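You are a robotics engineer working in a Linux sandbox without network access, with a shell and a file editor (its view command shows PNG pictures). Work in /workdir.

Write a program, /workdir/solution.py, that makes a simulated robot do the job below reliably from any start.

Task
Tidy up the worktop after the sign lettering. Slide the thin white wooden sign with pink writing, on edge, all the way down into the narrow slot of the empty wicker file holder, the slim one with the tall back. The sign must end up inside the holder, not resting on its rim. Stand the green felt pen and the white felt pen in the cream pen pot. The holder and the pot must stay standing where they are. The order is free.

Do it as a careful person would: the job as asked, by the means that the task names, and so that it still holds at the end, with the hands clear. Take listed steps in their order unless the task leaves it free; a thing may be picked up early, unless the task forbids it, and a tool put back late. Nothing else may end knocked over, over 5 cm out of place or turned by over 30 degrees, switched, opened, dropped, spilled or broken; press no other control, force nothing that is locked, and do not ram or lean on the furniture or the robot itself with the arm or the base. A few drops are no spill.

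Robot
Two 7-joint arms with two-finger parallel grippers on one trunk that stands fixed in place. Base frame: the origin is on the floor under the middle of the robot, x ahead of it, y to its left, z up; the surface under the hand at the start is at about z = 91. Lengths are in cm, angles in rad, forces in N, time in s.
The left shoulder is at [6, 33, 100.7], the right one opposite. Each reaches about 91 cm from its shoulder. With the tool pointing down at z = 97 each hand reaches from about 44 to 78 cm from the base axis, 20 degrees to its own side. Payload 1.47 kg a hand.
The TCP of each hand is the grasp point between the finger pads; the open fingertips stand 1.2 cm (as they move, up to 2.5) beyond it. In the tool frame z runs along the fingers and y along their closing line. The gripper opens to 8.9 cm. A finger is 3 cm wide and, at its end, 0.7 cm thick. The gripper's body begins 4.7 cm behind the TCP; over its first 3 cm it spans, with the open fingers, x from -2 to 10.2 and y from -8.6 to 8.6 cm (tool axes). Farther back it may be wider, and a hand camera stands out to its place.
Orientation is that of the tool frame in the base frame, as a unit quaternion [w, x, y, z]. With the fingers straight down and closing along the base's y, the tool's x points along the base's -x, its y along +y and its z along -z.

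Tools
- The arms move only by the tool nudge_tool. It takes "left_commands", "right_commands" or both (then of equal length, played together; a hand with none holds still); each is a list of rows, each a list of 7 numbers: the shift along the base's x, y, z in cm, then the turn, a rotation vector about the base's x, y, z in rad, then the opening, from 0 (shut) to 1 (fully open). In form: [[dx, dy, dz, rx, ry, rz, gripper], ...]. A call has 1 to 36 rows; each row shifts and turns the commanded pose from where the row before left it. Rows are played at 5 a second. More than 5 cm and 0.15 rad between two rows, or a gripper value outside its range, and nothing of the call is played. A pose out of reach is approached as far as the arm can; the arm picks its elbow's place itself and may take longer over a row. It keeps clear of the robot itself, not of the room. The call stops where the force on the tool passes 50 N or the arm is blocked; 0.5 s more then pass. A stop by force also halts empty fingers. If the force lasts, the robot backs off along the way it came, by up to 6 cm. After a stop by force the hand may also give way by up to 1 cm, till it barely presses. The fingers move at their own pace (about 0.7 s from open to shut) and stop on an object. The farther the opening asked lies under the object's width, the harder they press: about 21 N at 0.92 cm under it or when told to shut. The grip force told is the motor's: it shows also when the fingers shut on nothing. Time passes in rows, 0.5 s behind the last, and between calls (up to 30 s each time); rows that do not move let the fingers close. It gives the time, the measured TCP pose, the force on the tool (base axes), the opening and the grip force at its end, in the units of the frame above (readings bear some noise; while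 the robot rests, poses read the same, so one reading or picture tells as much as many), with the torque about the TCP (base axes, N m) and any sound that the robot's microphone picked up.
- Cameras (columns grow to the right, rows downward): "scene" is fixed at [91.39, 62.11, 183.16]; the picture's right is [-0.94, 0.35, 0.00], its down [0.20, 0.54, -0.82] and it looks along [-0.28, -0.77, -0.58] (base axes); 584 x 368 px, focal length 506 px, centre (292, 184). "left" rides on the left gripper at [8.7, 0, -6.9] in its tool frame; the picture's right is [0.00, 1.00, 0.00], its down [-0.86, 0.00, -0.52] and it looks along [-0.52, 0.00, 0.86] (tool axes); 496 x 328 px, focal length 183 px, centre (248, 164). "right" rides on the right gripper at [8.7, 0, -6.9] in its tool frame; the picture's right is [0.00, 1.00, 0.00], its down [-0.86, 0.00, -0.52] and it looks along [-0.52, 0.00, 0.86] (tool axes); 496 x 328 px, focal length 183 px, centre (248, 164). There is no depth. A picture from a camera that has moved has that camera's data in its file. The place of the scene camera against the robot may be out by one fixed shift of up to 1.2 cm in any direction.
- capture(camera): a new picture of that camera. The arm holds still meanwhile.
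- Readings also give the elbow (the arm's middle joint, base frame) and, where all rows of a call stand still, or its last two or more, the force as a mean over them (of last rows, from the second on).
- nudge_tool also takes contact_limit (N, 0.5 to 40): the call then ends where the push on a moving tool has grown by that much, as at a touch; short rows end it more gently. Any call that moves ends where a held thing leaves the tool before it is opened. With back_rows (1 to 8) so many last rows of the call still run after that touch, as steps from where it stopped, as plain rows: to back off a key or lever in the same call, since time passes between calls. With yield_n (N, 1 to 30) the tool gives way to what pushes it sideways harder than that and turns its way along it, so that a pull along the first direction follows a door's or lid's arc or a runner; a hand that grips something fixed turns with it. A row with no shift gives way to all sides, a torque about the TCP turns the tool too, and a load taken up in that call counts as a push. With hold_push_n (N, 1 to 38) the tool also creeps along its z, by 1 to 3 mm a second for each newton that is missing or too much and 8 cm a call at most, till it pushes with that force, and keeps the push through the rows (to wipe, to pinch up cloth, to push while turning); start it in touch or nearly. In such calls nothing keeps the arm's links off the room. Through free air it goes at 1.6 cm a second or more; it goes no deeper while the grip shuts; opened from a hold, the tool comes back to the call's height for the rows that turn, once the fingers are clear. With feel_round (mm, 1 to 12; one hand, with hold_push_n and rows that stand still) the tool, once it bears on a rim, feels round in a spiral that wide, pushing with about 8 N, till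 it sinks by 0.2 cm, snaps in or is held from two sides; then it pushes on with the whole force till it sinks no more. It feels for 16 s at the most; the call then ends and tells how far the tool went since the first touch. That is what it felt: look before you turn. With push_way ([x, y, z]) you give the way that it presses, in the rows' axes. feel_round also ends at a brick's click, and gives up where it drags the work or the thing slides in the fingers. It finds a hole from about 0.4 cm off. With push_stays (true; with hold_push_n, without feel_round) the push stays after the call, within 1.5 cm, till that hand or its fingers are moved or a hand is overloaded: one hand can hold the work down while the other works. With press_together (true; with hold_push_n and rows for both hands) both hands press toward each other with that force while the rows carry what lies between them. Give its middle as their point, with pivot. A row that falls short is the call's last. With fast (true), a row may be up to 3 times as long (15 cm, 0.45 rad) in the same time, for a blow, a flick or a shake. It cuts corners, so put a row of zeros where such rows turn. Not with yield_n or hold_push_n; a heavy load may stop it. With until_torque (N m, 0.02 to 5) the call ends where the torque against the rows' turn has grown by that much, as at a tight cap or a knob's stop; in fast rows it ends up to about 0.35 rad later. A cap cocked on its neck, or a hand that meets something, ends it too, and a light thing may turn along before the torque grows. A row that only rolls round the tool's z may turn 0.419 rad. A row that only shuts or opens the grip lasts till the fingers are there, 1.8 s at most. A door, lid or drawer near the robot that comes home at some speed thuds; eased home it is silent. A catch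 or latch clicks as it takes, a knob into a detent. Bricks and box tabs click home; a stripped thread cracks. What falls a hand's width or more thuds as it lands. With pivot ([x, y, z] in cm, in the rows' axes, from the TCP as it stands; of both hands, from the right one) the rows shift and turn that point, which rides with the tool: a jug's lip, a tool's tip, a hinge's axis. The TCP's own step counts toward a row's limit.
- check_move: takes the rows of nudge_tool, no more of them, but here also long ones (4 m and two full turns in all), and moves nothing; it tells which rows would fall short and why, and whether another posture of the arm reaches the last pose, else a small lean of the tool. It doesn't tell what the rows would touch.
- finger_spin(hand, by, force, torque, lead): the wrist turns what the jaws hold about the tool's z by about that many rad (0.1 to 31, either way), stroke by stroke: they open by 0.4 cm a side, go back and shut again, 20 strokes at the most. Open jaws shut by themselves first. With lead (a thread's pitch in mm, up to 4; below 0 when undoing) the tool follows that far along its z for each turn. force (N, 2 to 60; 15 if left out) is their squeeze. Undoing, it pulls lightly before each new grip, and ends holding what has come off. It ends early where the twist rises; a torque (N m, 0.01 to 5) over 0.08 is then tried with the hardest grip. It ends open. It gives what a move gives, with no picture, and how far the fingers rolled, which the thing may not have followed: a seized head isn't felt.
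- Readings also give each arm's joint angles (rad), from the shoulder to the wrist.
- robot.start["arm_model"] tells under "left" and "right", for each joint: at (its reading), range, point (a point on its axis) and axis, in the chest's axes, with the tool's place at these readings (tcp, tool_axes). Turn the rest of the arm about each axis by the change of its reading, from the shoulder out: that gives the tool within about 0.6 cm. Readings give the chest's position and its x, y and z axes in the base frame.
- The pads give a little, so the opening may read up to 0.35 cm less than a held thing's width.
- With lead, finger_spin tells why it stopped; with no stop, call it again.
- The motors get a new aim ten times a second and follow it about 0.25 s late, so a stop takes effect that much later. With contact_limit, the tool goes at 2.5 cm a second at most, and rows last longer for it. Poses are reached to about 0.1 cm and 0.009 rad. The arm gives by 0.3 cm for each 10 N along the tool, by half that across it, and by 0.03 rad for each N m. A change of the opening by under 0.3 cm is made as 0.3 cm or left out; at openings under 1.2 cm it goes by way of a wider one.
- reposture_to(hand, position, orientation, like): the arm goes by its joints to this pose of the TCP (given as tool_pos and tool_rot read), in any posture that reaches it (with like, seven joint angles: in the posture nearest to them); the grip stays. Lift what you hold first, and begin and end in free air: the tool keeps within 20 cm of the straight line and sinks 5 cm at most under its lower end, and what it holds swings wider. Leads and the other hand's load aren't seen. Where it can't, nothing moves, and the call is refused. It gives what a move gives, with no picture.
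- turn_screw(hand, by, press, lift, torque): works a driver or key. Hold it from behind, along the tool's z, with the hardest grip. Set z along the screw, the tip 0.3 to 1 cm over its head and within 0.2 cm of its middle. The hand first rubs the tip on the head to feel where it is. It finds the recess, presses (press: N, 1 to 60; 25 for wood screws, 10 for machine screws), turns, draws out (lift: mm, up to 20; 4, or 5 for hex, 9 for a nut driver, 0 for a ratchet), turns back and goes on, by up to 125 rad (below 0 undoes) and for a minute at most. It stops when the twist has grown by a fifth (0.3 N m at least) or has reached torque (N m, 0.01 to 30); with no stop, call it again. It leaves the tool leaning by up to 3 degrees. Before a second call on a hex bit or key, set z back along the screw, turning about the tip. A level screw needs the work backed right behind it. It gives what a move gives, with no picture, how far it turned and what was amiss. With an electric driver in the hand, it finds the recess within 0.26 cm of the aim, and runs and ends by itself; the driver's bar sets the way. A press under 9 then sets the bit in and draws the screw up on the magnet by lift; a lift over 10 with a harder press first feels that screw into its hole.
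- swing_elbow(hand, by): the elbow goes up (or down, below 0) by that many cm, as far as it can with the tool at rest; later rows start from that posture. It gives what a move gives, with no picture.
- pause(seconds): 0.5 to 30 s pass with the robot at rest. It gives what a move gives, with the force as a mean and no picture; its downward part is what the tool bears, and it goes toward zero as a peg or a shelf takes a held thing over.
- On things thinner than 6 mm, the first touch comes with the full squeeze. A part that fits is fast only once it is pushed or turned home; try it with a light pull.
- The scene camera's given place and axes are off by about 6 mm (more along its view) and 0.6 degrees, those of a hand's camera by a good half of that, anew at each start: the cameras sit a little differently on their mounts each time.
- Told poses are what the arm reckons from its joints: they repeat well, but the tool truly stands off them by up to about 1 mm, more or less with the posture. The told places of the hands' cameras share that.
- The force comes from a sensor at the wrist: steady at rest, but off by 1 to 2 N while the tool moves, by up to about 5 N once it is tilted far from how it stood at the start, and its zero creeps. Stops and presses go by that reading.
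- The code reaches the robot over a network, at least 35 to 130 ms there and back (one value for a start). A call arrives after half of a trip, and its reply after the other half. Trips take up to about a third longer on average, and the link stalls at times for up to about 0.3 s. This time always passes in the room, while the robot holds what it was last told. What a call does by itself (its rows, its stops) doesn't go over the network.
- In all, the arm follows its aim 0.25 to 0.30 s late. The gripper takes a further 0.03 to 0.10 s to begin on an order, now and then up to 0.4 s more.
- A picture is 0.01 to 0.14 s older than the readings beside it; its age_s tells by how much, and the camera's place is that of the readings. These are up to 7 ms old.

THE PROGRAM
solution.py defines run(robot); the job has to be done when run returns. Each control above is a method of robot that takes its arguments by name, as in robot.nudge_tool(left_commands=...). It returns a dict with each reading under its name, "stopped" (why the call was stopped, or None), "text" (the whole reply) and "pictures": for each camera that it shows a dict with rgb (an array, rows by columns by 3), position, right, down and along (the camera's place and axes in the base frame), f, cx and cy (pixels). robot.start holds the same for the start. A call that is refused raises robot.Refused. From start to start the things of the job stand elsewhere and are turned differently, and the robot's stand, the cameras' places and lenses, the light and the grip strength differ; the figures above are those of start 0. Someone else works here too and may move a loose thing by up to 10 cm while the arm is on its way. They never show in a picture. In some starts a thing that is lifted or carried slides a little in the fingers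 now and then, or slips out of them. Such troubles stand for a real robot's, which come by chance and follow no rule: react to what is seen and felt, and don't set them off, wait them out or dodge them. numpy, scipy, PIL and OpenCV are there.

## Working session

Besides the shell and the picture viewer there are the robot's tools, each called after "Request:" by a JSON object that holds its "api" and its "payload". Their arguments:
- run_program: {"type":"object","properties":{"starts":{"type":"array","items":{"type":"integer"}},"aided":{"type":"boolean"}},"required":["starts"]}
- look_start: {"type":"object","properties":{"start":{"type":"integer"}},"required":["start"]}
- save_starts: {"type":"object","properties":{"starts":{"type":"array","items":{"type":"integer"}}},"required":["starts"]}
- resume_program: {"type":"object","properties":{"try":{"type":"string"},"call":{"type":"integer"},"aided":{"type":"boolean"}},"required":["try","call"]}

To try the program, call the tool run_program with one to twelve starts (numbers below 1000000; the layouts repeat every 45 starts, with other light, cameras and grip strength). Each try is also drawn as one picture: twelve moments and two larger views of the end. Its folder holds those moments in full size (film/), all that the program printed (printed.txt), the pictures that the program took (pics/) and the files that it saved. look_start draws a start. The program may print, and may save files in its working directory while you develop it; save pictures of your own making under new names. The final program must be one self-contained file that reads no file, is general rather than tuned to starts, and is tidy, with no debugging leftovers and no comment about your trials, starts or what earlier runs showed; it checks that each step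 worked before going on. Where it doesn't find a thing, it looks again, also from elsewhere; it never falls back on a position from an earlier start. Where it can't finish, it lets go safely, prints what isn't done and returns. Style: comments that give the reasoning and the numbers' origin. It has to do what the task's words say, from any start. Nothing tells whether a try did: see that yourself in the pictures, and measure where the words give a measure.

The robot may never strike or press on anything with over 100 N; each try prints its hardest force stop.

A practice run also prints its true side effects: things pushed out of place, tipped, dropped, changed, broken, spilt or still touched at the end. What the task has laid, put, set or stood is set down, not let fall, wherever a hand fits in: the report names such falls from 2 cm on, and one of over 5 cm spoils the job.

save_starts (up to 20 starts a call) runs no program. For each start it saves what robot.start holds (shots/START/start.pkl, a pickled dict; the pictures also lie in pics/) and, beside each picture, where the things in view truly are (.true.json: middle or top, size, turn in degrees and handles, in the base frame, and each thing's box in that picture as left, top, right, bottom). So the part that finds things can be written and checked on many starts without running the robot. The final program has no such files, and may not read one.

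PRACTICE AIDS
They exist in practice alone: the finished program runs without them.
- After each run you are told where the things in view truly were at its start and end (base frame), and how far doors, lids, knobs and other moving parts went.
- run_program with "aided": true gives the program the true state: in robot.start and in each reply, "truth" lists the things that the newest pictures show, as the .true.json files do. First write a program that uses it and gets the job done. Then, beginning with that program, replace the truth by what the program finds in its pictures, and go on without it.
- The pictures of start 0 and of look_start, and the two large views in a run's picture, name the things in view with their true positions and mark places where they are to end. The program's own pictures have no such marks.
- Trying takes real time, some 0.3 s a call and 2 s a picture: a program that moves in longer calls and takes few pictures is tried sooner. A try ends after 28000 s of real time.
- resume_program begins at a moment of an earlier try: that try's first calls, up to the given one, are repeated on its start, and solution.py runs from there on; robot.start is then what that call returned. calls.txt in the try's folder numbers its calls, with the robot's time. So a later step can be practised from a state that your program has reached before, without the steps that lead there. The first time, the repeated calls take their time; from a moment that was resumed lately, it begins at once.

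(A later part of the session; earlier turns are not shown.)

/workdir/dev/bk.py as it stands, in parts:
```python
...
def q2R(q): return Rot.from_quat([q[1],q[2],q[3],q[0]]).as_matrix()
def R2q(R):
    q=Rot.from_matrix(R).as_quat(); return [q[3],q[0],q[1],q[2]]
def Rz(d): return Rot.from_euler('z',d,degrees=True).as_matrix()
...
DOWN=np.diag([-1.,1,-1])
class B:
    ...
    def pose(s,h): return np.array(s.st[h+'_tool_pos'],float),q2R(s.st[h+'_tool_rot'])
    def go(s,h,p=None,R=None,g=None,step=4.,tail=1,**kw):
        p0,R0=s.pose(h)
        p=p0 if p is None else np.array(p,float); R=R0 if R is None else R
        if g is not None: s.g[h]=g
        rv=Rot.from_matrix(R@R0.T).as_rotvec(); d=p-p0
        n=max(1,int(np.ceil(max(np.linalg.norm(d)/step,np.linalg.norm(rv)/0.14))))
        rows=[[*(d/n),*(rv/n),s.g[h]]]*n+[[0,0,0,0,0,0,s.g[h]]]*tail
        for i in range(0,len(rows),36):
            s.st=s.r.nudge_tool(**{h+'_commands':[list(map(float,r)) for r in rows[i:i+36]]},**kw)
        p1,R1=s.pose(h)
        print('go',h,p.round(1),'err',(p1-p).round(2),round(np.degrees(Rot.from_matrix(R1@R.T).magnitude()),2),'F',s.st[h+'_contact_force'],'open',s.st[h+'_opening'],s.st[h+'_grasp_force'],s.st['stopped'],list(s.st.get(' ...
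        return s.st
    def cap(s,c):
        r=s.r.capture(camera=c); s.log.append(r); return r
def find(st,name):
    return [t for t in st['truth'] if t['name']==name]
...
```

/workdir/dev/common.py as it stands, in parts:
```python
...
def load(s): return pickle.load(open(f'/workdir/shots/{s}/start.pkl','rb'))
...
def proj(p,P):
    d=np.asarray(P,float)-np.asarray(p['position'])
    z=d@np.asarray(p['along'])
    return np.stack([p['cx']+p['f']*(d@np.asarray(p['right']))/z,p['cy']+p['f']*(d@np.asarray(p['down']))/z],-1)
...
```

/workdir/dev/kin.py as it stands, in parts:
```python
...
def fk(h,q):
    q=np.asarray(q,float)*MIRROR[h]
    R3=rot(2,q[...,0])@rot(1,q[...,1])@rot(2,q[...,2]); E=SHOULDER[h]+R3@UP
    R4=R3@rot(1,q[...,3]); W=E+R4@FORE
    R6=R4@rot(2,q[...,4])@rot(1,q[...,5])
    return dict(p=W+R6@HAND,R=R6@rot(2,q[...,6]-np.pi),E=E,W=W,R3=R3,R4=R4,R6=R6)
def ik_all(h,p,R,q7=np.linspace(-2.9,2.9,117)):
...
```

Request:
{"api": "run_program", "payload": {"starts": [13,30,8,32,5,23,14], "aided": true}}

```text
start 13: the program ran to its end; ended at 33 s after 25 calls; force stops 0; side effects: none; picture: runs/010_start13/film.png
truly, at the start (base frame, cm): felt pen middle [55.5, -21.0, 91.5], turned 0.0 degrees; band pot top [77.8, -11.5, 91.4], turned -159.0 degrees; felt pen middle [52.0, -17.1, 91.5], turned 0.0 degrees; wooden plaque middle [42.1, 7.6, 98.7], turned -71.0 degrees
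truly, at the end (base frame, cm): felt pen middle [55.5, -21.0, 91.5], turned 0.0 degrees; band pot top [77.8, -11.5, 91.4], turned -159.0 degrees; felt pen middle [52.0, -17.1, 91.5], turned 0.0 degrees; wooden plaque middle [38.6, 6.5, 93.0], turned -71.0 degrees; leaflet basket middle [78.1, 16.2, 105.8], turned 136.0 degrees; felt pen middle [77.2, -10.0, 98.5], turned -69.0 degrees; felt pen middle [76.3, -12.1, 98.5], turned -69.0 degrees; pen pot middle [77.8, -11.5, 96.0], turned -159.0 degrees
## G1 down -120.47999988638622 [-0.38 -0.03  0.95  1.43  0.03  1.73  0.9 ]
go left [ 28.  30. 124.] err [ 0.01  0.03 -0.01] 0.0 F [-0.1, -0.1, 0.2] open 4.45 0.0 None []
go left [ 43.2   8.  113.5] err [-0.04 -0.01 -0.03] 0.32 F [-0.1, -0.1, 0.2] open 4.45 0.2 None []
go left [ 43.2   8.  107.5] err [-0.02 -0.02  0.03] 0.35 F [-0.1, 0.3, 0.2] open 4.45 0.0 None []
## at in tool [-1.16  0.03  8.8 ] z 98.7 yaw -71.0 tilt 0 open 4.45 0.0 [-0.1, 0.3, 0.2] None
go left [ 43.2   8.  107.5] err [ 0.01 -0.01  0.01] 0.16 F [0.0, 0.2, 0.2] open 2.72 27.3 None []
## shut in tool [-1.18 -0.    8.81] z 98.7 yaw -71.0 tilt 0 open 2.72 27.3 [0.0, 0.2, 0.2] None
go left [ 43.2   8.  109.5] err [-0.02 -0.02 -0.04] 0.36 F [0.0, 0.3, -0.4] open 2.72 27.1 None []
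## lift2 in tool [-1.17 -0.    8.83] z 100.6 yaw -70.0 tilt 0 open 2.72 27.1 [0.0, 0.3, -0.4] None
go left [ 43.2   8.  119.5] err [-0.02 -0.04 -4.04] 0.44 F [0.0, 0.2, 0.9] open 0.0 15.3 stopped in row 4 (left hand): the held thing left the tool; the commanded pose is now the measured one []
## lift12 in tool [-4.96 -0.18 22.4 ] z 93.0 yaw -71.0 tilt 90 open 0.0 15.3 [0.0, 0.2, 0.9] stopped in row 4 (left hand): the held thing left the tool; the commanded pose is now the measured one
go left [ 37.2  14.  119.5] err [-0.06  0.03 -0.04] 0.19 F [0.0, 0.0, 0.1] open 0.0 15.5 None []
## move in tool [-3.54  6.72 26.45] z 93.0 yaw -71.0 tilt 90 open 0.0 15.5 [0.0, 0.0, 0.1] None
go left [ 43.2   8.  119.5] err [ 0.12 -0.1  -0.01] 0.36 F [0.0, -0.1, 0.1] open 0.0 15.3 None []
## back in tool [-5.1  -0.27 26.43] z 93.0 yaw -71.0 tilt 90 open 0.0 15.3 [0.0, -0.1, 0.1] None
## wait in tool [-5.09 -0.29 26.41] z 93.0 yaw -71.0 tilt 90 open 0.0 15.0 [0.2, 0.1, 0.2] None
go left [ 43.2   8.  109. ] err [-0.06  0.04  0.05] 0.26 F [0.2, -0.3, 0.4] open 0.0 15.6 None []
go left [ 43.2   8.  106.9] err [0.05 0.06 0.02] 0.26 F [0.1, 0.1, 0.5] open 0.0 15.3 None []
## down in tool [-4.94 -0.01 13.89] z 93.0 yaw -71.0 tilt 90 open 0.0 15.3 [0.1, 0.1, 0.5] None
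go left [ 43.3   8.  106.9] err [-0.01  0.01 -0.01] 0.75 F [0.1, 0.3, 0.6] open 4.48 0.0 None []
## open in tool [-4.88 -0.09 13.89] z 93.0 yaw -71.0 tilt 90 open 4.48 0.0 [0.1, 0.3, 0.6] None
go left [ 43.2   8.  113.5] err [-0.01 -0.02  0.  ] 0.2 F [0.0, 0.3, -0.1] open 4.48 0.2 None []
## away in tool [-4.81 -0.08 20.48] z 93.0 yaw -71.0 tilt 90 open 4.48 0.2 [0.0, 0.3, -0.1] None

start 30: the program crashed; ended at 2 s after 2 calls; force stops 0; side effects: none; picture: runs/010_start30/film.png
truly, at the start (base frame, cm): felt pen middle [45.5, -21.0, 91.5], turned 0.0 degrees; band pot top [61.6, -4.5, 91.4], turned -20.0 degrees; felt pen middle [42.0, -17.1, 91.5], turned 0.0 degrees; wooden plaque middle [38.2, 6.8, 98.7], turned -78.0 degrees; felt pen middle [61.0, -6.0, 98.5], turned 70.0 degrees; felt pen middle [63.1, -5.0, 98.5], turned 70.0 degrees; pen pot middle [61.6, -4.5, 96.0], turned -20.0 degrees; leaflet basket middle [72.0, 13.4, 105.8], turned 48.0 degrees
truly, at the end (base frame, cm): felt pen middle [45.5, -21.0, 91.5], turned 0.0 degrees; band pot top [61.6, -4.5, 91.4], turned -20.0 degrees; felt pen middle [42.0, -17.1, 91.5], turned 0.0 degrees; wooden plaque middle [38.2, 6.8, 98.7], turned -78.0 degrees; felt pen middle [61.0, -6.0, 98.5], turned 70.0 degrees; felt pen middle [63.1, -5.0, 98.5], turned 70.0 degrees; pen pot middle [61.6, -4.5, 96.0], turned -20.0 degrees
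## G1 along neck -109.66639131213694 [-0.05  0.72  0.96  0.72  0.01  2.31 -2.05]
go left [ 28.  30. 124.] err [-0.05  0.    0.  ] 0.0 F [-0.1, -0.1, -0.1] open 4.44 0.1 None []
Traceback (most recent call last):
  File "solution.py", line 91, in run
    b.st=robot.reposture_to(hand=h,position=list(map(float,pre+[0,0,5])),orientation=R2q(R),like=list(map(float,q)))
         ~~~~~~~~~~~~~~~~~~^^^^^^^^^^^^^^^^^^^^^^^^^^^^^^^^^^^^^^^^^^^^^^^^^^^^^^^^^^^^^^^^^^^^^^^^^^^^^^^^^^^^^^^^^
Refused: it found no way there; nothing moved

start 8: the program ran to its end; ended at 33 s after 25 calls; force stops 0; side effects: none; picture: runs/010_start8/film.png
truly, at the start (base frame, cm): felt pen middle [50.5, -26.0, 91.5], turned 0.0 degrees; band pot top [80.9, -21.0, 91.4], turned 112.0 degrees; felt pen middle [47.0, -22.1, 91.5], turned 0.0 degrees; wooden plaque middle [35.3, 18.1, 98.7], turned -144.0 degrees; leaflet basket top [71.5, 18.9, 91.6], turned -155.0 degrees; leaflet basket middle [71.5, 18.9, 105.8], turned -155.0 degrees
truly, at the end (base frame, cm): felt pen middle [50.5, -26.0, 91.5], turned 0.0 degrees; band pot top [80.9, -21.0, 91.4], turned 112.0 degrees; felt pen middle [47.0, -22.1, 91.5], turned 0.0 degrees; wooden plaque middle [35.4, 18.1, 98.7], turned -144.0 degrees; leaflet basket top [71.5, 18.9, 91.6], turned -155.0 degrees; leaflet basket middle [71.5, 18.9, 105.8], turned -155.0 degrees
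]
go left [ 28.  30. 124.] err [-0.04  0.02 -0.03] 0.16 F [0.3, -0.5, -0.3] open 4.46 0.0 None []
go left [ 32.2  22.3 110. ] err [-0.   -0.04  0.01] 0.41 F [0.0, -0.4, -0.3] open 4.46 0.1 None []
go left [ 35.3  18.1 107. ] err [0.01 0.01 0.03] 0.45 F [0.1, -0.3, -0.1] open 4.46 0.0 None []
## at in tool [-7.2  -0.05  4.12] z 98.7 yaw -144.0 tilt 0 open 4.46 0.0 [0.1, -0.3, -0.1] None
go left [ 35.3  18.1 107. ] err [ 0.    0.   -0.01] 0.11 F [0.2, -0.4, 0.0] open 2.71 27.7 None []
## shut in tool [-7.16 -0.12  4.17] z 98.7 yaw -144.0 tilt 0 open 2.71 27.7 [0.2, -0.4, 0.0] None
go left [ 35.3  18.1 109. ] err [ 0.01 -0.02  0.03] 0.26 F [0.1, -0.3, -0.8] open 2.71 28.2 None []
## lift2 in tool [-7.19 -0.06  4.15] z 100.7 yaw -144.0 tilt 0 open 2.71 28.2 [0.1, -0.3, -0.8] None
go left [ 35.3  18.1 119. ] err [ 0.04  0.   -0.  ] 0.39 F [-0.1, -0.2, -0.9] open 2.71 28.7 None []
## lift12 in tool [-7.26 -0.06  4.17] z 110.6 yaw -145.0 tilt 0 open 2.71 28.7 [-0.1, -0.2, -0.9] None
go left [ 29.3  24.1 119. ] err [-0.04  0.01 -0.05] 0.29 F [0.1, -0.2, -0.9] open 2.71 28.1 None []
## move in tool [-7.22 -0.06  4.14] z 110.6 yaw -124.0 tilt 1 open 2.71 28.1 [0.1, -0.2, -0.9] None
go left [ 35.3  18.1 119. ] err [ 0.01 -0.09  0.08] 0.36 F [-0.2, -0.4, -0.8] open 2.71 28.2 None []
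## back in tool [-7.22 -0.12  4.19] z 110.7 yaw -144.0 tilt 0 open 2.71 28.2 [-0.2, -0.4, -0.8] None
## wait in tool [-7.21 -0.09  4.21] z 110.7 yaw -144.0 tilt 0 open 2.71 27.6 [-0.1, -0.3, -0.9] None
go left [ 35.3  18.1 108.5] err [ 0.03  0.06 -0.04] 0.21 F [-0.2, -0.3, -0.7] open 2.71 27.9 None []
go left [ 35.3  18.1 106.4] err [0.04 0.01 0.69] 0.21 F [-0.3, -0.4, -0.9] open 2.71 28.4 stopped in row 7 (left hand): the force on the tool changed by as much as was asked; the commanded pose now lies on the row's line, as far along as the tool got []
## down in tool [-7.21 -0.1   4.23] z 98.7 yaw -144.0 tilt 0 open 2.71 28.4 [-0.3, -0.4, -0.9] stopped in row 7 (left hand): the force on the tool changed by as much as was asked; the commanded pose now lies on the row's line, as far along as the tool got
go left [ 35.3  18.1 107.1] err [0.01 0.   0.02] 0.49 F [-0.1, -0.4, -0.4] open 4.49 0.0 None []
## open in tool [-7.23 -0.01  4.24] z 98.7 yaw -144.0 tilt 0 open 4.49 0.0 [-0.1, -0.4, -0.4] None
go left [ 32.2  22.3 110. ] err [ 0.01 -0.    0.  ] 0.48 F [-0.2, -0.1, -0.6] open 4.49 0.1 None []
## away in tool [-7.2  -0.14 10.13] z 98.7 yaw -144.0 tilt 0 open 4.49 0.1 [-0.2, -0.1, -0.6] None

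start 32: the program ran to its end; ended at 32 s after 25 calls; force stops 0; side effects: none; picture: runs/010_start32/film.png
truly, at the start (base frame, cm): felt pen middle [45.5, -31.0, 91.5], turned 0.0 degrees; band pot top [74.4, -21.1, 91.4], turned -51.0 degrees; felt pen middle [42.0, -27.1, 91.5], turned 0.0 degrees; wooden plaque middle [35.1, 13.2, 98.7], turned 153.0 degrees; leaflet basket middle [61.1, 12.9, 105.8], turned 132.0 degrees; felt pen middle [73.2, -22.1, 98.5], turned 39.0 degrees; felt pen middle [75.4, -22.3, 98.5], turned 39.0 degrees
truly, at the end (base frame, cm): felt pen middle [45.5, -31.0, 91.5], turned 0.0 degrees; band pot top [74.4, -21.1, 91.4], turned -51.0 degrees; felt pen middle [42.0, -27.1, 91.5], turned 0.0 degrees; wooden plaque middle [38.8, 20.9, 93.0], turned 153.0 degrees; leaflet basket middle [61.1, 12.9, 105.8], turned 132.0 degrees; felt pen middle [73.2, -22.1, 98.5], turned 39.0 degrees; felt pen middle [75.4, -22.3, 98.5], turned 39.0 degrees
## G2 along neck -124.67269659422983 [ 0.82 -0.1   0.31  1.67 -0.52  1.95  0.55]
go left [ 28.  30. 124.] err [-0.03  0.   -0.01] 0.11 F [0.0, 0.1, -0.1] open 2.69 0.1 None []
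go left [ 32.6   8.2 111.4] err [-0.04  0.05 -0.05] 0.22 F [-0.3, 0.1, 0.3] open 2.69 0.2 None []
go left [ 34.2  11.5 106.6] err [ 0.06 -0.02  0.08] 0.16 F [-0.3, -0.2, 0.1] open 2.69 0.1 None []
## at in tool [-0.08  3.43  7.51] z 98.7 yaw 153.0 tilt 0 open 2.69 0.1 [-0.3, -0.2, 0.1] None
go left [ 34.3  11.5 106.7] err [ 0.    0.   -0.01] 0.0 F [-0.3, -0.1, 0.1] open 0.41 24.6 None []
## shut in tool [-0.08  3.25  7.64] z 98.7 yaw 153.0 tilt 0 open 0.41 24.6 [-0.3, -0.1, 0.1] None
go left [ 34.2  11.5 108.6] err [-0.05 -0.05  0.  ] 0.16 F [-0.4, 0.0, -0.2] open 0.0 21.3 stopped in row 5 (left hand): the held thing left the tool; the commanded pose is now the measured one []
## lift2 in tool [-0.21  1.32 18.81] z 93.0 yaw 153.0 tilt 90 open 0.0 21.3 [-0.4, 0.0, -0.2] stopped in row 5 (left hand): the held thing left the tool; the commanded pose is now the measured one
go left [ 34.2  11.5 118.6] err [ 0.    0.01 -0.01] 0.21 F [-0.3, 0.0, -0.1] open 0.0 21.0 None []
## lift12 in tool [-0.2   7.52 26.65] z 93.0 yaw 153.0 tilt 90 open 0.0 21.0 [-0.3, 0.0, -0.1] None
go left [ 28.2  17.5 118.6] err [-0.03 -0.03  0.03] 0.41 F [-0.2, -0.3, -0.1] open 0.0 20.9 None []
## move in tool [10.12 12.09 23.13] z 93.0 yaw 153.0 tilt 90 open 0.0 20.9 [-0.2, -0.3, -0.1] None
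go left [ 34.2  11.5 118.6] err [ 0.02  0.   -0.02] 0.24 F [-0.3, 0.1, -0.1] open 0.0 20.7 None []
## back in tool [-0.14  7.61 26.61] z 93.0 yaw 153.0 tilt 90 open 0.0 20.7 [-0.3, 0.1, -0.1] None
## wait in tool [-0.11  7.65 26.6 ] z 93.0 yaw 153.0 tilt 90 open 0.0 21.5 [-0.3, 0.3, -0.2] None
go left [ 34.2  11.5 108.1] err [ 0.05 -0.04 -0.03] 0.4 F [-0.3, 0.1, 0.2] open 0.0 21.4 None []
go left [ 34.2  11.5 106. ] err [-0.03  0.   -0.01] 0.36 F [-0.3, -0.1, 0.1] open 0.0 20.7 None []
## down in tool [-0.26 -0.23 16.72] z 93.0 yaw 153.0 tilt 90 open 0.0 20.7 [-0.3, -0.1, 0.1] None
go left [ 34.2  11.5 106. ] err [0.   0.   0.01] 0.0 F [-0.2, -0.2, 0.1] open 2.69 0.1 None []
## open in tool [-0.26 -0.22 16.73] z 93.0 yaw 153.0 tilt 90 open 2.69 0.1 [-0.2, -0.2, 0.1] None
go left [ 32.6   8.2 111.4] err [-0.08  0.05 -0.06] 0.43 F [-0.3, 0.2, -0.1] open 2.69 0.0 None []
## away in tool [ 0.03  0.23 23.14] z 93.0 yaw 153.0 tilt 90 open 2.69 0.0 [-0.3, 0.2, -0.1] None

start 5: the program crashed; ended at 2 s after 1 calls; force stops 0; side effects: none; picture: runs/010_start5/film.png
truly, at the start (base frame, cm): felt pen middle [55.5, -16.0, 91.5], turned 0.0 degrees; band pot top [78.0, 0.1, 91.4], turned -31.0 degrees; felt pen middle [52.0, -12.1, 91.5], turned 0.0 degrees; wooden plaque middle [45.6, 23.4, 98.7], turned -123.0 degrees; leaflet basket middle [75.6, 20.7, 105.8], turned -36.0 degrees
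truly, at the end (base frame, cm): felt pen middle [55.5, -16.0, 91.5], turned 0.0 degrees; band pot top [78.0, 0.1, 91.4], turned -31.0 degrees; felt pen middle [52.0, -12.1, 91.5], turned 0.0 degrees; wooden plaque middle [45.6, 23.4, 98.7], turned -123.0 degrees
## G2 sideways 1000000000.0 None
go left [ 28.  30. 124.] err [-0.04 -0.03  0.01] 0.28 F [0.1, 0.2, 0.2] open 2.68 0.1 None []
Traceback (most recent call last):
  File "solution.py", line 91, in run
    b.st=robot.reposture_to(hand=h,position=list(map(float,pre+[0,0,5])),orientation=R2q(R),like=list(map(float,q)))
                                                                                                      ~~~^^^^^^^^^
TypeError: 'NoneType' object is not iterable

start 23: the program ran to its end; ended at 30 s after 25 calls; force stops 0; side effects: none; picture: runs/010_start23/film.png
truly, at the start (base frame, cm): felt pen middle [60.5, -21.0, 91.5], turned 0.0 degrees; band pot top [69.5, -1.6, 91.4], turned -2.0 degrees; felt pen middle [57.0, -17.1, 91.5], turned 0.0 degrees; wooden plaque middle [47.1, 25.5, 98.7], turned 172.0 degrees; leaflet basket top [86.4, 7.3, 91.6], turned 146.0 degrees; felt pen middle [69.4, -3.2, 98.5], turned 88.0 degrees; felt pen middle [71.1, -1.7, 98.5], turned 88.0 degrees; pen pot middle [69.5, -1.6, 96.0], turned -2.0 degrees
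truly, at the end (base frame, cm): felt pen middle [60.5, -21.0, 91.5], turned 0.0 degrees; band pot top [69.5, -1.6, 91.4], turned -2.0 degrees; felt pen middle [57.0, -17.1, 91.5], turned 0.0 degrees; wooden plaque middle [48.2, 35.3, 93.0], turned 173.0 degrees; felt pen middle [69.4, -3.2, 98.5], turned 88.0 degrees; felt pen middle [71.1, -1.7, 98.5], turned 88.0 degrees; pen pot middle [69.5, -1.6, 96.0], turned -2.0 degrees
1] err [-0.07  0.    0.04] 0.02 F [0.2, 0.2, 0.1] open 2.67 0.1 None []
go left [ 39.4  28.3 100.1] err [-0.   -0.01  0.01] 0.02 F [0.2, -0.3, 0.2] open 2.67 0.2 None []
## at in tool [8.   1.67 1.38] z 98.7 yaw 172.0 tilt 0 open 2.67 0.2 [0.2, -0.3, 0.2] None
go left [ 39.4  28.3 100.1] err [0.   0.   0.01] 0.11 F [0.0, -0.1, 0.9] open 0.6 26.9 None []
## shut in tool [8.   1.67 1.39] z 98.7 yaw 172.0 tilt 0 open 0.6 26.9 [0.0, -0.1, 0.9] None
go left [ 39.4  28.3 102.1] err [0.05 0.01 0.  ] 0.12 F [-0.1, -0.1, 0.5] open 0.0 22.7 stopped in row 5 (left hand): the held thing left the tool; the commanded pose is now the measured one []
## lift2 in tool [7.64 1.64 3.39] z 98.7 yaw 172.0 tilt 0 open 0.0 22.7 [-0.1, -0.1, 0.5] stopped in row 5 (left hand): the held thing left the tool; the commanded pose is now the measured one
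go left [ 39.4  28.3 112.1] err [-0.06  0.03  0.05] 0.02 F [0.3, 0.1, 0.0] open 0.0 23.1 None []
## lift12 in tool [ 7.76  1.64 13.42] z 98.7 yaw 172.0 tilt 0 open 0.0 23.1 [0.3, 0.1, 0.0] None
go left [ 33.4  34.3 112.1] err [ 0.04  0.   -0.05] 0.33 F [0.3, 0.0, -0.4] open 0.0 23.1 None []
## move in tool [11.33 11.21 13.31] z 98.7 yaw 172.0 tilt 0 open 0.0 23.1 [0.3, 0.0, -0.4] None
go left [ 39.4  28.3 112.1] err [ 0.03 -0.05  0.  ] 0.5 F [-0.1, -0.2, 0.2] open 0.0 22.7 None []
## back in tool [ 7.62  1.69 13.38] z 98.7 yaw 172.0 tilt 0 open 0.0 22.7 [-0.1, -0.2, 0.2] None
## wait in tool [ 7.64  1.71 13.38] z 98.7 yaw 172.0 tilt 0 open 0.0 22.6 [0.0, 0.1, 0.2] None
go left [ 39.4  28.3 101.6] err [ 0.04 -0.06  0.35] 0.36 F [0.3, 0.1, 6.5] open 0.0 22.2 None []
go left [39.4 28.3 99.5] err [ 0.04 -0.06  2.45] 0.29 F [-0.1, 0.4, 0.8] open 0.0 22.1 stopped in row 2 (left hand): the force on the tool changed by as much as was asked; the commanded pose now lies on the row's line, as far along as the tool got []
## down in tool [7.84 1.51 3.24] z 98.7 yaw 172.0 tilt 0 open 0.0 22.1 [-0.1, 0.4, 0.8] stopped in row 2 (left hand): the force on the tool changed by as much as was asked; the commanded pose now lies on the row's line, as far along as the tool got
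go left [ 39.4  28.2 101.9] err [-0.01  0.    0.  ] 0.0 F [-0.1, 0.0, 0.1] open 2.67 0.1 None []
## open in tool [ 7.65 -8.28  8.81] z 93.1 yaw 173.0 tilt 89 open 2.67 0.1 [-0.1, 0.0, 0.1] None
go left [ 39.4  28.3 106.1] err [-0.09  0.03 -0.03] 0.37 F [0.4, -0.1, 0.1] open 2.67 0.1 None []
## away in tool [ 7.81 -8.1  13.09] z 93.0 yaw 173.0 tilt 90 open 2.67 0.1 [0.4, -0.1, 0.1] None

start 14: the program crashed; ended at 2 s after 1 calls; force stops 0; side effects: none; picture: runs/010_start14/film.png
truly, at the start (base frame, cm): felt pen middle [60.5, -26.0, 91.5], turned 0.0 degrees; band pot top [68.9, -10.0, 91.4], turned -69.0 degrees; felt pen middle [57.0, -22.1, 91.5], turned 0.0 degrees; wooden plaque middle [53.0, 23.7, 98.7], turned -61.0 degrees; leaflet basket top [87.6, 14.0, 91.6], turned 176.0 degrees; felt pen middle [67.4, -10.6, 98.5], turned 21.0 degrees; felt pen middle [69.5, -11.5, 98.5], turned 21.0 degrees; pen pot middle [68.9, -10.0, 96.0], turned -69.0 degrees
truly, at the end (base frame, cm): felt pen middle [60.5, -26.0, 91.5], turned 0.0 degrees; band pot top [68.9, -10.0, 91.4], turned -69.0 degrees; felt pen middle [57.0, -22.1, 91.5], turned 0.0 degrees; wooden plaque middle [53.0, 23.7, 98.7], turned -61.0 degrees; leaflet basket top [87.6, 14.0, 91.6], turned 176.0 degrees; felt pen middle [67.4, -10.6, 98.5], turned 21.0 degrees; felt pen middle [69.5, -11.5, 98.5], turned 21.0 degrees; pen pot middle [68.9, -10.0, 96.0], turned -69.0 degrees
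## G1 pitch60 back 1000000000.0 None
go left [ 28.  30. 124.] err [0.03 0.   0.04] 0.23 F [-0.1, -0.2, -0.1] open 4.4 0.2 None []
Traceback (most recent call last):
  File "solution.py", line 91, in run
    b.st=robot.reposture_to(hand=h,position=list(map(float,pre+[0,0,5])),orientation=R2q(R),like=list(map(float,q)))
                                                                                                      ~~~^^^^^^^^^
TypeError: 'NoneType' object is not iterable
```

```bash
cd /workdir; sed -i "s/^        print('go',/        if VERB: print('go',/; s/^DOWN=/VERB=False\nDOWN=/" dev/base.py; cat dev/base.py dev/kin.py > dev/bk.py; cat > dev/x5.py <<'E'
def best(h,p,R):
    Q=ik_all(h,np.array(p,float),R)
    if not len(Q): return None,1e9
    f=fk(h,Q); c=-f['E'][:,2]+30*np.maximum(abs(Q[:,6])-2,0)+10*abs(Q[:,2])+5*abs(Q[:,4])+50*np.maximum(Q[:,3]-2.4,0)
    return Q[c.argmin()],c.min()
def frame(z,y):
    z=np.array(z,float);z/=np.linalg.norm(z);y=np.array(y,float);y/=np.linalg.norm(y); return np.stack([np.cross(y,z),y,z],1)
def run(robot):
    b=B(robot); h='left'
    np.set_printoptions(precision=2,suppress=True,linewidth=200)
    t=find(robot.start,'wooden plaque')[0]; sp=np.array([*t['centre'][:2],91]); S=Rz(t['yaw'])
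    out=[]
    def show(tag):
        t=find(b.st,'wooden plaque')[0]; p,R=b.pose(h)
        out.append(f"{tag}@{b.st['t']} {R.T@(t['centre']-p)} t{t['tilt']} o{b.st[h+'_opening']}")
        if b.st[h+'_opening']<.1: raise StopIteration
    K=np.array([0,.4,13.7]); u=np.array([0,.615,.788]); n=np.array([0,.788,-.615]); X=np.array([1.,0,0])
    s60,c60=np.sin(1.05),np.cos(1.05)
    V={'G1d':([0,1.2,14.0],[0,0,-1],X,.5),
       'G1p':(K+1.0*u+1.3*np.array([0,s60,-c60])+[0,0,.9],[0,s60,-c60],X,.5),
       'G2':(K,-u,n,.3),
       'G3':([8,-1.68,6.6],[0,0,-1],[0,1,0],.3)}
    tip,z,y,g=V[NAME]
    opts=[]
    for s in(1,-1):
        R=S@frame(z,s*np.array(y)); p=sp+S@np.array(tip)-2.47*R[:,2]; pre=p-9*R[:,2]
        q,c=best(h,pre,R); opts.append((c+(0 if R[2,0]>-.1 else 100),q,p,pre,R))
    c,q,p,pre,R=min(opts,key=lambda o:o[0])
    b.go(h,[28,30,124],g=g)
    b.st=robot.reposture_to(hand=h,position=list(map(float,pre)),orientation=R2q(R),like=list(map(float,q)))
    try:
        b.go(h,p,R,step=1); b.cap('scene')
        b.go(h,g=0,tail=4); show('shut'); out.append(str(b.st[h+'_grasp_force']))
        for dz in(.5,1,1.5,2,4,8,12):
            b.go(h,p+[0,0,dz],R,step=1); show(f'z{dz}')
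        b.go(h,p+[-6,6,12],Rz(20)@R,step=3); show('move')
        b.go(h,p+[0,0,12],R,step=3); show('back')
        b.st=robot.pause(seconds=15); show('wait')
        b.go(h,p+[0,0,1.5],R,step=2); b.go(h,p+[0,0,-.6],R,step=.3,contact_limit=1.5); show('down')
        b.go(h,g=g,tail=4); show('open')
        b.go(h,p-6*R[:,2],R,step=1); show('away')
    except StopIteration: pass
    print(NAME,' | '.join(out))
E
(cat dev/bk.py dev/x5.py; echo "NAME='G3'") > solution.py
```

```text
(no output)
```

Request:
{"api": "run_program", "payload": {"starts": [8,53,23], "aided": true}}

```text
start 8: the program ran to its end; ended at 43 s after 19 calls; force stops 0; side effects: none; picture: runs/011_start8/film.png
truly, at the start (base frame, cm): felt pen middle [50.5, -26.0, 91.5], turned 0.0 degrees; band pot top [80.9, -21.0, 91.4], turned 112.0 degrees; felt pen middle [47.0, -22.1, 91.5], turned 0.0 degrees; wooden plaque middle [35.3, 18.1, 98.7], turned -144.0 degrees; leaflet basket top [71.5, 18.9, 91.6], turned -155.0 degrees; leaflet basket middle [71.5, 18.9, 105.8], turned -155.0 degrees
truly, at the end (base frame, cm): felt pen middle [50.5, -26.0, 91.5], turned 0.0 degrees; band pot top [80.9, -21.0, 91.4], turned 112.0 degrees; felt pen middle [47.0, -22.1, 91.5], turned 0.0 degrees; wooden plaque middle [35.4, 18.1, 98.7], turned -144.0 degrees; leaflet basket top [71.5, 18.9, 91.6], turned -155.0 degrees
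G3 shut@8.1 [-8.03 -1.67  1.4 ] t0 o0.59 | 27.2 | z0.5@9.1 [-8.06 -1.68  1.45] t0 o0.59 | z1@10.1 [-8.06 -1.64  1.49] t1 o0.59 | z1.5@11.1 [-8.02 -1.65  1.4 ] t0 o0.59 | z2@12.1 [-8.04 -1.71  1.44] t0 o0.59 | z4@13.3 [-8.01 -1.65  1.44] t1 o0.59 | z8@14.9 [-8.01 -1.63  1.41] t1 o0.59 | z12@16.7 [-8.08 -1.7   1.48] t1 o0.59 | move@18.1 [-8.02 -1.69  1.47] t0 o0.59 | back@19.5 [-8.01 -1.63  1.39] t0 o0.59 | wait@35.0 [-8.01 -1.68  1.4 ] t0 o0.59 | down@39.2 [-8.03 -1.66  1.48] t1 o0.59 | open@41.0 [-8.02 -1.65  1.48] t0 o2.67 | away@43.0 [-8.11 -1.84  7.31] t0 o2.67

start 53: the program ran to its end; ended at 44 s after 19 calls; force stops 0; side effects: none; picture: runs/011_start53/film.png
truly, at the start (base frame, cm): felt pen middle [50.5, -26.0, 91.5], turned 0.0 degrees; band pot top [80.9, -21.0, 91.4], turned 112.0 degrees; felt pen middle [47.0, -22.1, 91.5], turned 0.0 degrees; wooden plaque middle [35.3, 18.1, 98.7], turned -144.0 degrees; leaflet basket top [71.5, 18.9, 91.6], turned -155.0 degrees; leaflet basket middle [71.5, 18.9, 105.8], turned -155.0 degrees
truly, at the end (base frame, cm): felt pen middle [50.5, -26.0, 91.5], turned 0.0 degrees; band pot top [80.9, -21.0, 91.4], turned 112.0 degrees; felt pen middle [47.0, -22.1, 91.5], turned 0.0 degrees; wooden plaque middle [35.3, 18.0, 98.7], turned -144.0 degrees; leaflet basket top [71.5, 18.9, 91.6], turned -155.0 degrees
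G3 shut@8.6 [-8.03 -1.67  1.4 ] t0 o0.59 | 27.1 | z0.5@9.6 [-8.04 -1.66  1.44] t0 o0.59 | z1@10.7 [-8.03 -1.68  1.46] t0 o0.59 | z1.5@11.7 [-8.05 -1.69  1.44] t0 o0.59 | z2@12.8 [-8.06 -1.69  1.45] t0 o0.59 | z4@14.2 [-8.02 -1.7   1.39] t0 o0.59 | z8@16.1 [-8.04 -1.69  1.47] t0 o0.59 | z12@17.7 [-7.98 -1.66  1.45] t0 o0.59 | move@19.1 [-8.02 -1.7   1.96] t3 o0.59 | back@20.6 [-8.05 -1.74  1.91] t3 o0.59 | wait@36.2 [-7.98 -1.71  1.92] t3 o0.59 | down@39.6 [-8.09 -1.73  1.78] t2 o0.59 | open@41.5 [-8.02 -1.81  2.41] t1 o2.67 | away@43.5 [-7.91 -1.83  7.4 ] t0 o2.67

start 23: the program ran to its end; ended at 44 s after 19 calls; force stops 0; side effects: none; picture: runs/011_start23/film.png
truly, at the start (base frame, cm): felt pen middle [60.5, -21.0, 91.5], turned 0.0 degrees; band pot top [69.5, -1.6, 91.4], turned -2.0 degrees; felt pen middle [57.0, -17.1, 91.5], turned 0.0 degrees; wooden plaque middle [47.1, 25.5, 98.7], turned 172.0 degrees; leaflet basket top [86.4, 7.3, 91.6], turned 146.0 degrees; felt pen middle [69.4, -3.2, 98.5], turned 88.0 degrees; felt pen middle [71.1, -1.7, 98.5], turned 88.0 degrees; pen pot middle [69.5, -1.6, 96.0], turned -2.0 degrees
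truly, at the end (base frame, cm): felt pen middle [60.5, -21.0, 91.5], turned 0.0 degrees; band pot top [69.5, -1.6, 91.4], turned -2.0 degrees; felt pen middle [57.0, -17.1, 91.5], turned 0.0 degrees; wooden plaque middle [47.2, 25.6, 98.7], turned 172.0 degrees; leaflet basket top [86.4, 7.3, 91.6], turned 146.0 degrees; felt pen middle [69.4, -3.2, 98.5], turned 88.0 degrees; felt pen middle [71.1, -1.7, 98.5], turned 88.0 degrees; pen pot middle [69.5, -1.6, 96.0], turned -2.0 degrees
G3 shut@9.6 [8.   1.69 1.37] t0 o0.6 | 26.6 | z0.5@10.6 [8.03 1.7  1.35] t1 o0.6 | z1@11.6 [8.02 1.63 1.41] t0 o0.6 | z1.5@12.5 [7.97 1.68 1.4 ] t0 o0.6 | z2@13.5 [8.04 1.67 1.43] t1 o0.6 | z4@14.8 [8.1  1.66 1.41] t0 o0.6 | z8@16.4 [8.05 1.68 1.34] t0 o0.6 | z12@18.2 [8.01 1.66 1.42] t0 o0.6 | move@19.6 [8.   1.56 1.39] t1 o0.6 | back@20.9 [7.97 1.61 1.35] t0 o0.6 | wait@36.5 [7.98 1.63 1.44] t0 o0.6 | down@40.4 [8.04 1.61 1.42] t0 o0.6 | open@42.4 [8.05 1.61 1.35] t0 o2.67 | away@44.3 [8.12 1.62 7.45] t0 o2.67
```

```bash
cd /workdir; sed -i "s/for dz in(.5,1,1.5,2,4,8,12)/for dz in(2,6,12)/" dev/x5.py; (cat dev/bk.py dev/x5.py; echo "NAME='G1d'") > solution.py
```

```text
(no output)
```

Request:
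{"api": "run_program", "payload": {"starts": [8,13,58,103,23,68], "aided": true}}

```text
start 8: the program ran to its end; ended at 41 s after 15 calls; force stops 0; side effects: none; picture: runs/012_start8/film.png
truly, at the start (base frame, cm): felt pen middle [50.5, -26.0, 91.5], turned 0.0 degrees; band pot top [80.9, -21.0, 91.4], turned 112.0 degrees; felt pen middle [47.0, -22.1, 91.5], turned 0.0 degrees; wooden plaque middle [35.3, 18.1, 98.7], turned -144.0 degrees; leaflet basket top [71.5, 18.9, 91.6], turned -155.0 degrees; leaflet basket middle [71.5, 18.9, 105.8], turned -155.0 degrees
truly, at the end (base frame, cm): felt pen middle [50.5, -26.0, 91.5], turned 0.0 degrees; band pot top [80.9, -21.0, 91.4], turned 112.0 degrees; felt pen middle [47.0, -22.1, 91.5], turned 0.0 degrees; wooden plaque middle [35.5, 18.0, 98.7], turned -144.0 degrees; leaflet basket top [71.5, 18.9, 91.6], turned -155.0 degrees; leaflet basket middle [71.5, 18.9, 105.8], turned -155.0 degrees
G1d shut@9.8 [-1.13 -0.07  8.75] t0 o2.71 | 28.0 | z2@11.2 [-1.12 -0.07  8.77] t0 o2.71 | z6@13.0 [-1.15 -0.09  8.77] t0 o2.71 | z12@15.2 [-1.11 -0.1   8.76] t0 o2.71 | move@16.6 [-1.14 -0.01  8.76] t0 o2.71 | back@18.0 [-1.12 -0.07  8.76] t1 o2.71 | wait@33.6 [-1.07 -0.08  8.86] t1 o2.71 | down@37.5 [-1.1  -0.13  8.79] t1 o2.71 | open@39.3 [-1.02 -0.08  8.79] t1 o4.49 | away@41.3 [-0.95 -0.17 14.77] t0 o4.49

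start 13: the program ran to its end; ended at 43 s after 15 calls; force stops 0; side effects: none; picture: runs/012_start13/film.png
truly, at the start (base frame, cm): felt pen middle [55.5, -21.0, 91.5], turned 0.0 degrees; band pot top [77.8, -11.5, 91.4], turned -159.0 degrees; felt pen middle [52.0, -17.1, 91.5], turned 0.0 degrees; wooden plaque middle [42.1, 7.6, 98.7], turned -71.0 degrees
truly, at the end (base frame, cm): felt pen middle [55.5, -21.0, 91.5], turned 0.0 degrees; band pot top [77.8, -11.5, 91.4], turned -159.0 degrees; felt pen middle [52.0, -17.1, 91.5], turned 0.0 degrees; wooden plaque middle [42.4, 7.6, 98.7], turned -70.0 degrees; leaflet basket middle [78.1, 16.2, 105.8], turned 136.0 degrees; felt pen middle [77.2, -10.0, 98.5], turned -69.0 degrees; felt pen middle [76.3, -12.1, 98.5], turned -69.0 degrees; pen pot middle [77.8, -11.5, 96.0], turned -159.0 degrees
G1d shut@11.5 [-1.07  0.02  8.73] t0 o2.72 | 26.9 | z2@12.9 [-1.08  0.04  8.8 ] t0 o2.72 | z6@14.4 [-1.03  0.07  8.73] t0 o2.72 | z12@16.6 [-1.05  0.02  8.77] t0 o2.72 | move@18.0 [-1.04  0.04  8.74] t0 o2.72 | back@19.4 [-0.99  0.08  8.75] t0 o2.72 | wait@35.0 [-0.94  0.04  8.77] t1 o2.72 | down@39.1 [-1.04 -0.    8.76] t0 o2.72 | open@40.8 [-0.92 -0.07  8.76] t0 o4.48 | away@43.0 [-0.78  0.09 14.85] t0 o4.48

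start 58: the program ran to its end; ended at 44 s after 15 calls; force stops 0; side effects: none; picture: runs/012_start58/film.png
truly, at the start (base frame, cm): felt pen middle [55.5, -21.0, 91.5], turned 0.0 degrees; band pot top [77.8, -11.5, 91.4], turned -159.0 degrees; felt pen middle [52.0, -17.1, 91.5], turned 0.0 degrees; wooden plaque middle [42.1, 7.6, 98.7], turned -71.0 degrees; leaflet basket top [78.1, 16.2, 91.6], turned 136.0 degrees
truly, at the end (base frame, cm): felt pen middle [55.5, -21.0, 91.5], turned 0.0 degrees; band pot top [77.8, -11.5, 91.4], turned -159.0 degrees; felt pen middle [52.0, -17.1, 91.5], turned 0.0 degrees; wooden plaque middle [42.0, 7.6, 98.7], turned -71.0 degrees; leaflet basket top [78.1, 16.2, 91.6], turned 136.0 degrees; leaflet basket middle [78.1, 16.2, 105.8], turned 136.0 degrees; felt pen middle [77.2, -10.0, 98.5], turned -69.0 degrees; felt pen middle [76.3, -12.1, 98.5], turned -69.0 degrees; pen pot middle [77.8, -11.5, 96.0], turned -159.0 degrees
G1d shut@11.6 [-1.2   0.02  8.81] t0 o2.69 | 27.9 | z2@12.9 [-1.21  0.02  8.81] t0 o2.69 | z6@14.8 [-1.2   0.01  8.86] t0 o2.69 | z12@17.1 [-1.19 -0.02  8.86] t0 o2.69 | move@18.6 [-1.22  0.04  8.79] t0 o2.69 | back@20.0 [-1.25  0.03  8.86] t0 o2.69 | wait@35.7 [-1.2  -0.    8.87] t0 o2.69 | down@39.7 [-1.17  0.01  8.81] t0 o2.69 | open@41.6 [-1.16  0.02  8.82] t0 o4.48 | away@43.7 [-1.3  -0.09 14.7 ] t0 o4.48

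start 103: the program ran to its end; ended at 43 s after 15 calls; force stops 0; side effects: none; picture: runs/012_start103/film.png
truly, at the start (base frame, cm): felt pen middle [55.5, -21.0, 91.5], turned 0.0 degrees; band pot top [77.8, -11.5, 91.4], turned -159.0 degrees; felt pen middle [52.0, -17.1, 91.5], turned 0.0 degrees; wooden plaque middle [42.1, 7.6, 98.7], turned -71.0 degrees; leaflet basket middle [78.1, 16.2, 105.8], turned 136.0 degrees
truly, at the end (base frame, cm): felt pen middle [55.5, -21.0, 91.5], turned 0.0 degrees; band pot top [77.8, -11.5, 91.4], turned -159.0 degrees; felt pen middle [52.0, -17.1, 91.5], turned 0.0 degrees; wooden plaque middle [42.1, 7.5, 98.7], turned -70.0 degrees; leaflet basket middle [78.1, 16.2, 105.8], turned 136.0 degrees; felt pen middle [77.2, -10.0, 98.5], turned -69.0 degrees; felt pen middle [76.3, -12.1, 98.5], turned -69.0 degrees; pen pot middle [77.8, -11.5, 96.0], turned -159.0 degrees
G1d shut@11.3 [-1.2  -0.07  8.78] t0 o2.72 | 27.8 | z2@12.5 [-1.22 -0.01  8.86] t0 o2.72 | z6@14.3 [-1.18  0.    8.86] t0 o2.72 | z12@16.5 [-1.19  0.03  8.77] t0 o2.72 | move@17.9 [-1.22 -0.    8.84] t1 o2.72 | back@19.3 [-1.14 -0.02  8.8 ] t0 o2.72 | wait@34.9 [-1.14  0.    8.81] t0 o2.72 | down@38.8 [-1.26 -0.1   8.78] t0 o2.72 | open@40.6 [-1.29 -0.    8.78] t0 o4.48 | away@42.6 [-1.11  0.12 14.82] t0 o4.48

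start 23: the program ran to its end; ended at 11 s after 7 calls; force stops 0; side effects: none; picture: runs/012_start23/film.png
truly, at the start (base frame, cm): felt pen middle [60.5, -21.0, 91.5], turned 0.0 degrees; band pot top [69.5, -1.6, 91.4], turned -2.0 degrees; felt pen middle [57.0, -17.1, 91.5], turned 0.0 degrees; wooden plaque middle [47.1, 25.5, 98.7], turned 172.0 degrees; leaflet basket top [86.4, 7.3, 91.6], turned 146.0 degrees; felt pen middle [69.4, -3.2, 98.5], turned 88.0 degrees; felt pen middle [71.1, -1.7, 98.5], turned 88.0 degrees; pen pot middle [69.5, -1.6, 96.0], turned -2.0 degrees
truly, at the end (base frame, cm): felt pen middle [60.5, -21.0, 91.5], turned 0.0 degrees; band pot top [69.5, -1.6, 91.4], turned -2.0 degrees; felt pen middle [57.0, -17.1, 91.5], turned 0.0 degrees; wooden plaque middle [47.5, 28.9, 93.0], turned 172.0 degrees; leaflet basket top [86.4, 7.3, 91.6], turned 146.0 degrees; felt pen middle [71.1, -1.7, 98.5], turned 88.0 degrees; felt pen middle [69.4, -3.2, 98.5], turned 88.0 degrees; pen pot middle [69.5, -1.6, 96.0], turned -2.0 degrees; leaflet basket middle [86.4, 7.3, 105.8], turned 146.0 degrees
G1d shut@8.2 [-1.17 -0.03  8.78] t0 o2.73 | 27.3 | z2@9.4 [-1.19 -0.01  8.76] t0 o2.73 | z6@11.2 [-4.54  0.05 20.5 ] t90 o0.0

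start 68: the program ran to its end; ended at 40 s after 15 calls; force stops 0; side effects: none; picture: runs/012_start68/film.png
truly, at the start (base frame, cm): felt pen middle [60.5, -21.0, 91.5], turned 0.0 degrees; band pot top [69.5, -1.6, 91.4], turned -2.0 degrees; felt pen middle [57.0, -17.1, 91.5], turned 0.0 degrees; wooden plaque middle [47.1, 25.5, 98.7], turned 172.0 degrees; leaflet basket top [86.4, 7.3, 91.6], turned 146.0 degrees; felt pen middle [69.4, -3.2, 98.5], turned 88.0 degrees; felt pen middle [71.1, -1.7, 98.5], turned 88.0 degrees; pen pot middle [69.5, -1.6, 96.0], turned -2.0 degrees
truly, at the end (base frame, cm): felt pen middle [60.5, -21.0, 91.5], turned 0.0 degrees; band pot top [69.5, -1.6, 91.4], turned -2.0 degrees; felt pen middle [57.0, -17.1, 91.5], turned 0.0 degrees; wooden plaque middle [47.1, 25.4, 98.7], turned 172.0 degrees; leaflet basket top [86.4, 7.3, 91.6], turned 146.0 degrees; felt pen middle [69.4, -3.2, 98.5], turned 88.0 degrees; felt pen middle [71.1, -1.7, 98.5], turned 88.0 degrees; pen pot middle [69.5, -1.6, 96.0], turned -2.0 degrees; leaflet basket middle [86.4, 7.3, 105.8], turned 146.0 degrees
G1d shut@8.2 [-1.22  0.04  8.84] t0 o2.69 | 27.7 | z2@9.5 [-1.21  0.07  8.87] t0 o2.69 | z6@11.3 [-1.18  0.01  8.86] t0 o2.69 | z12@13.4 [-1.16  0.08  8.84] t1 o2.69 | move@14.8 [-1.13  0.11  8.86] t0 o2.69 | back@16.3 [-1.13  0.13  8.94] t0 o2.69 | wait@31.9 [-1.16  0.04  8.89] t1 o2.69 | down@35.9 [-1.19  0.08  8.89] t0 o2.69 | open@37.8 [-1.1  -0.03  8.89] t0 o4.48 | away@39.8 [-1.09 -0.08 14.74] t0 o4.48
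```

```bash
cd /workdir; cat > dev/x6.py <<'E'
def best(h,p,R):
    Q=ik_all(h,np.array(p,float),R)
    if not len(Q): return None,1e9
    f=fk(h,Q); c=-f['E'][:,2]+30*np.maximum(abs(Q[:,6])-2,0)+10*abs(Q[:,2])+5*abs(Q[:,4])+50*np.maximum(Q[:,3]-2.4,0)
    return Q[c.argmin()],c.min()
def frame(z,y):
    z=np.array(z,float);z/=np.linalg.norm(z);y=np.array(y,float);y/=np.linalg.norm(y); return np.stack([np.cross(y,z),y,z],1)
def run(robot):
    b=B(robot); log=[]
    def rep(h,p,R):
        q,c=best(h,p,R); b.st=robot.reposture_to(hand=h,position=list(map(float,p)),orientation=R2q(R),like=list(map(float,q)))
    b.go('left',[35,25,120]); b.go('right',[35,-30,120])
    # right camera looks along +y, level
    R=frame([0,np.cos(.543),np.sin(.543)],[1,0,0])
    R=R if R[2,0]>0 else R@Rz(180)
    rep('right',[40,-14,118],R)
    for yaw in(90,180):
        rep('left',[40,12,114],Rz(yaw)@DOWN)
        for g in (1,.5,.3,.07):
            b.go('left',g=g,tail=4); r=b.cap('right'); log.append((dict(b.st),r['pictures']['right']))
    r=b.cap('scene'); log.append((dict(b.st),r['pictures']['scene']))
    r=b.cap('left'); log.append((dict(b.st),r['pictures']['left']))
    pickle.dump(log,open('log.pkl','wb'))
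E
cat dev/bk.py dev/x6.py > solution.py
```

```text
(no output)
```

Request:
{"api": "run_program", "payload": {"starts": [26]}}

```text
start 26: the program crashed; ended at 3 s after 3 calls; force stops 0; side effects: none; picture: runs/013_start26/film.png
truly, at the start (base frame, cm): felt pen middle [60.5, -16.0, 91.5], turned 0.0 degrees; band pot top [82.2, 2.2, 91.4], turned -169.0 degrees; felt pen middle [57.0, -12.1, 91.5], turned 0.0 degrees; wooden plaque middle [67.9, 23.8, 98.7], turned 100.0 degrees
truly, at the end (base frame, cm): felt pen middle [60.5, -16.0, 91.5], turned 0.0 degrees; band pot top [82.2, 2.2, 91.4], turned -169.0 degrees; felt pen middle [57.0, -12.1, 91.5], turned 0.0 degrees; wooden plaque middle [67.9, 23.8, 98.7], turned 100.0 degrees
Traceback (most recent call last):
  File "solution.py", line 75, in run
    rep('right',[40,-14,118],R)
    ~~~^^^^^^^^^^^^^^^^^^^^^^^^
  File "solution.py", line 70, in rep
    q,c=best(h,p,R); b.st=robot.reposture_to(hand=h,position=list(map(float,p)),orientation=R2q(R),like=list(map(float,q)))
                          ~~~~~~~~~~~~~~~~~~^^^^^^^^^^^^^^^^^^^^^^^^^^^^^^^^^^^^^^^^^^^^^^^^^^^^^^^^^^^^^^^^^^^^^^^^^^^^^^^
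Refused: it found no way there; nothing moved
```

```bash
cd /workdir; cat > /tmp/b.py <<'E'
import sys,glob; sys.path.insert(0,'/workdir/dev')
from fitgeo import *
from bk import *
L=pickle.load(open(sorted(glob.glob('runs/*_start26/log.pkl'))[-1],'rb'))
ims=[];k=17
for i,ax in((0,1),(2,1),(3,1),(7,0)):
    st,p=L[i]; R=q2R(st['left_tool_rot']); t=np.array(st['left_tool_pos'])
    A,Z=np.meshgrid(np.arange(-11*k,12*k)/k,np.arange(-32*k,5*k)/k)
    P=np.zeros(A.shape+(3,)); P[...,ax]=A; P[...,2]=Z
    uv=proj(p,P@R.T+t).astype(np.float32)-.5
    im=cv2.remap(p['rgb'],uv[...,0],uv[...,1],cv2.INTER_CUBIC); im=(255*(im/255.)**.6).astype(np.uint8); ov=im.copy()
    for a in range(-10,12,2): cv2.line(ov,((11+a)*k,0),((11+a)*k,999),(0,255,0) if a else (255,0,0),1)
    for z in range(-32,5,2): cv2.line(ov,(0,(32+z)*k),(999,(32+z)*k),(0,255,0) if z%10 else (255,0,0),1)
    ims.append(cv2.addWeighted(im,.65,ov,.35,0)); print(st['left_opening'],R.T@(p['position']-t))
Image.fromarray(np.hstack(ims)).save('dev/m.png')
E
python3 /tmp/b.py
```

```text
Traceback (most recent call last):
  File "/tmp/b.py", line 4, in <module>
    L=pickle.load(open(sorted(glob.glob('runs/*_start26/log.pkl'))[-1],'rb'))
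                       ~~~~~~~~~~~~~~~~~~~~~~~~~~~~~~~~~~~~~~~~~~~^^^^
IndexError: list index out of range
```

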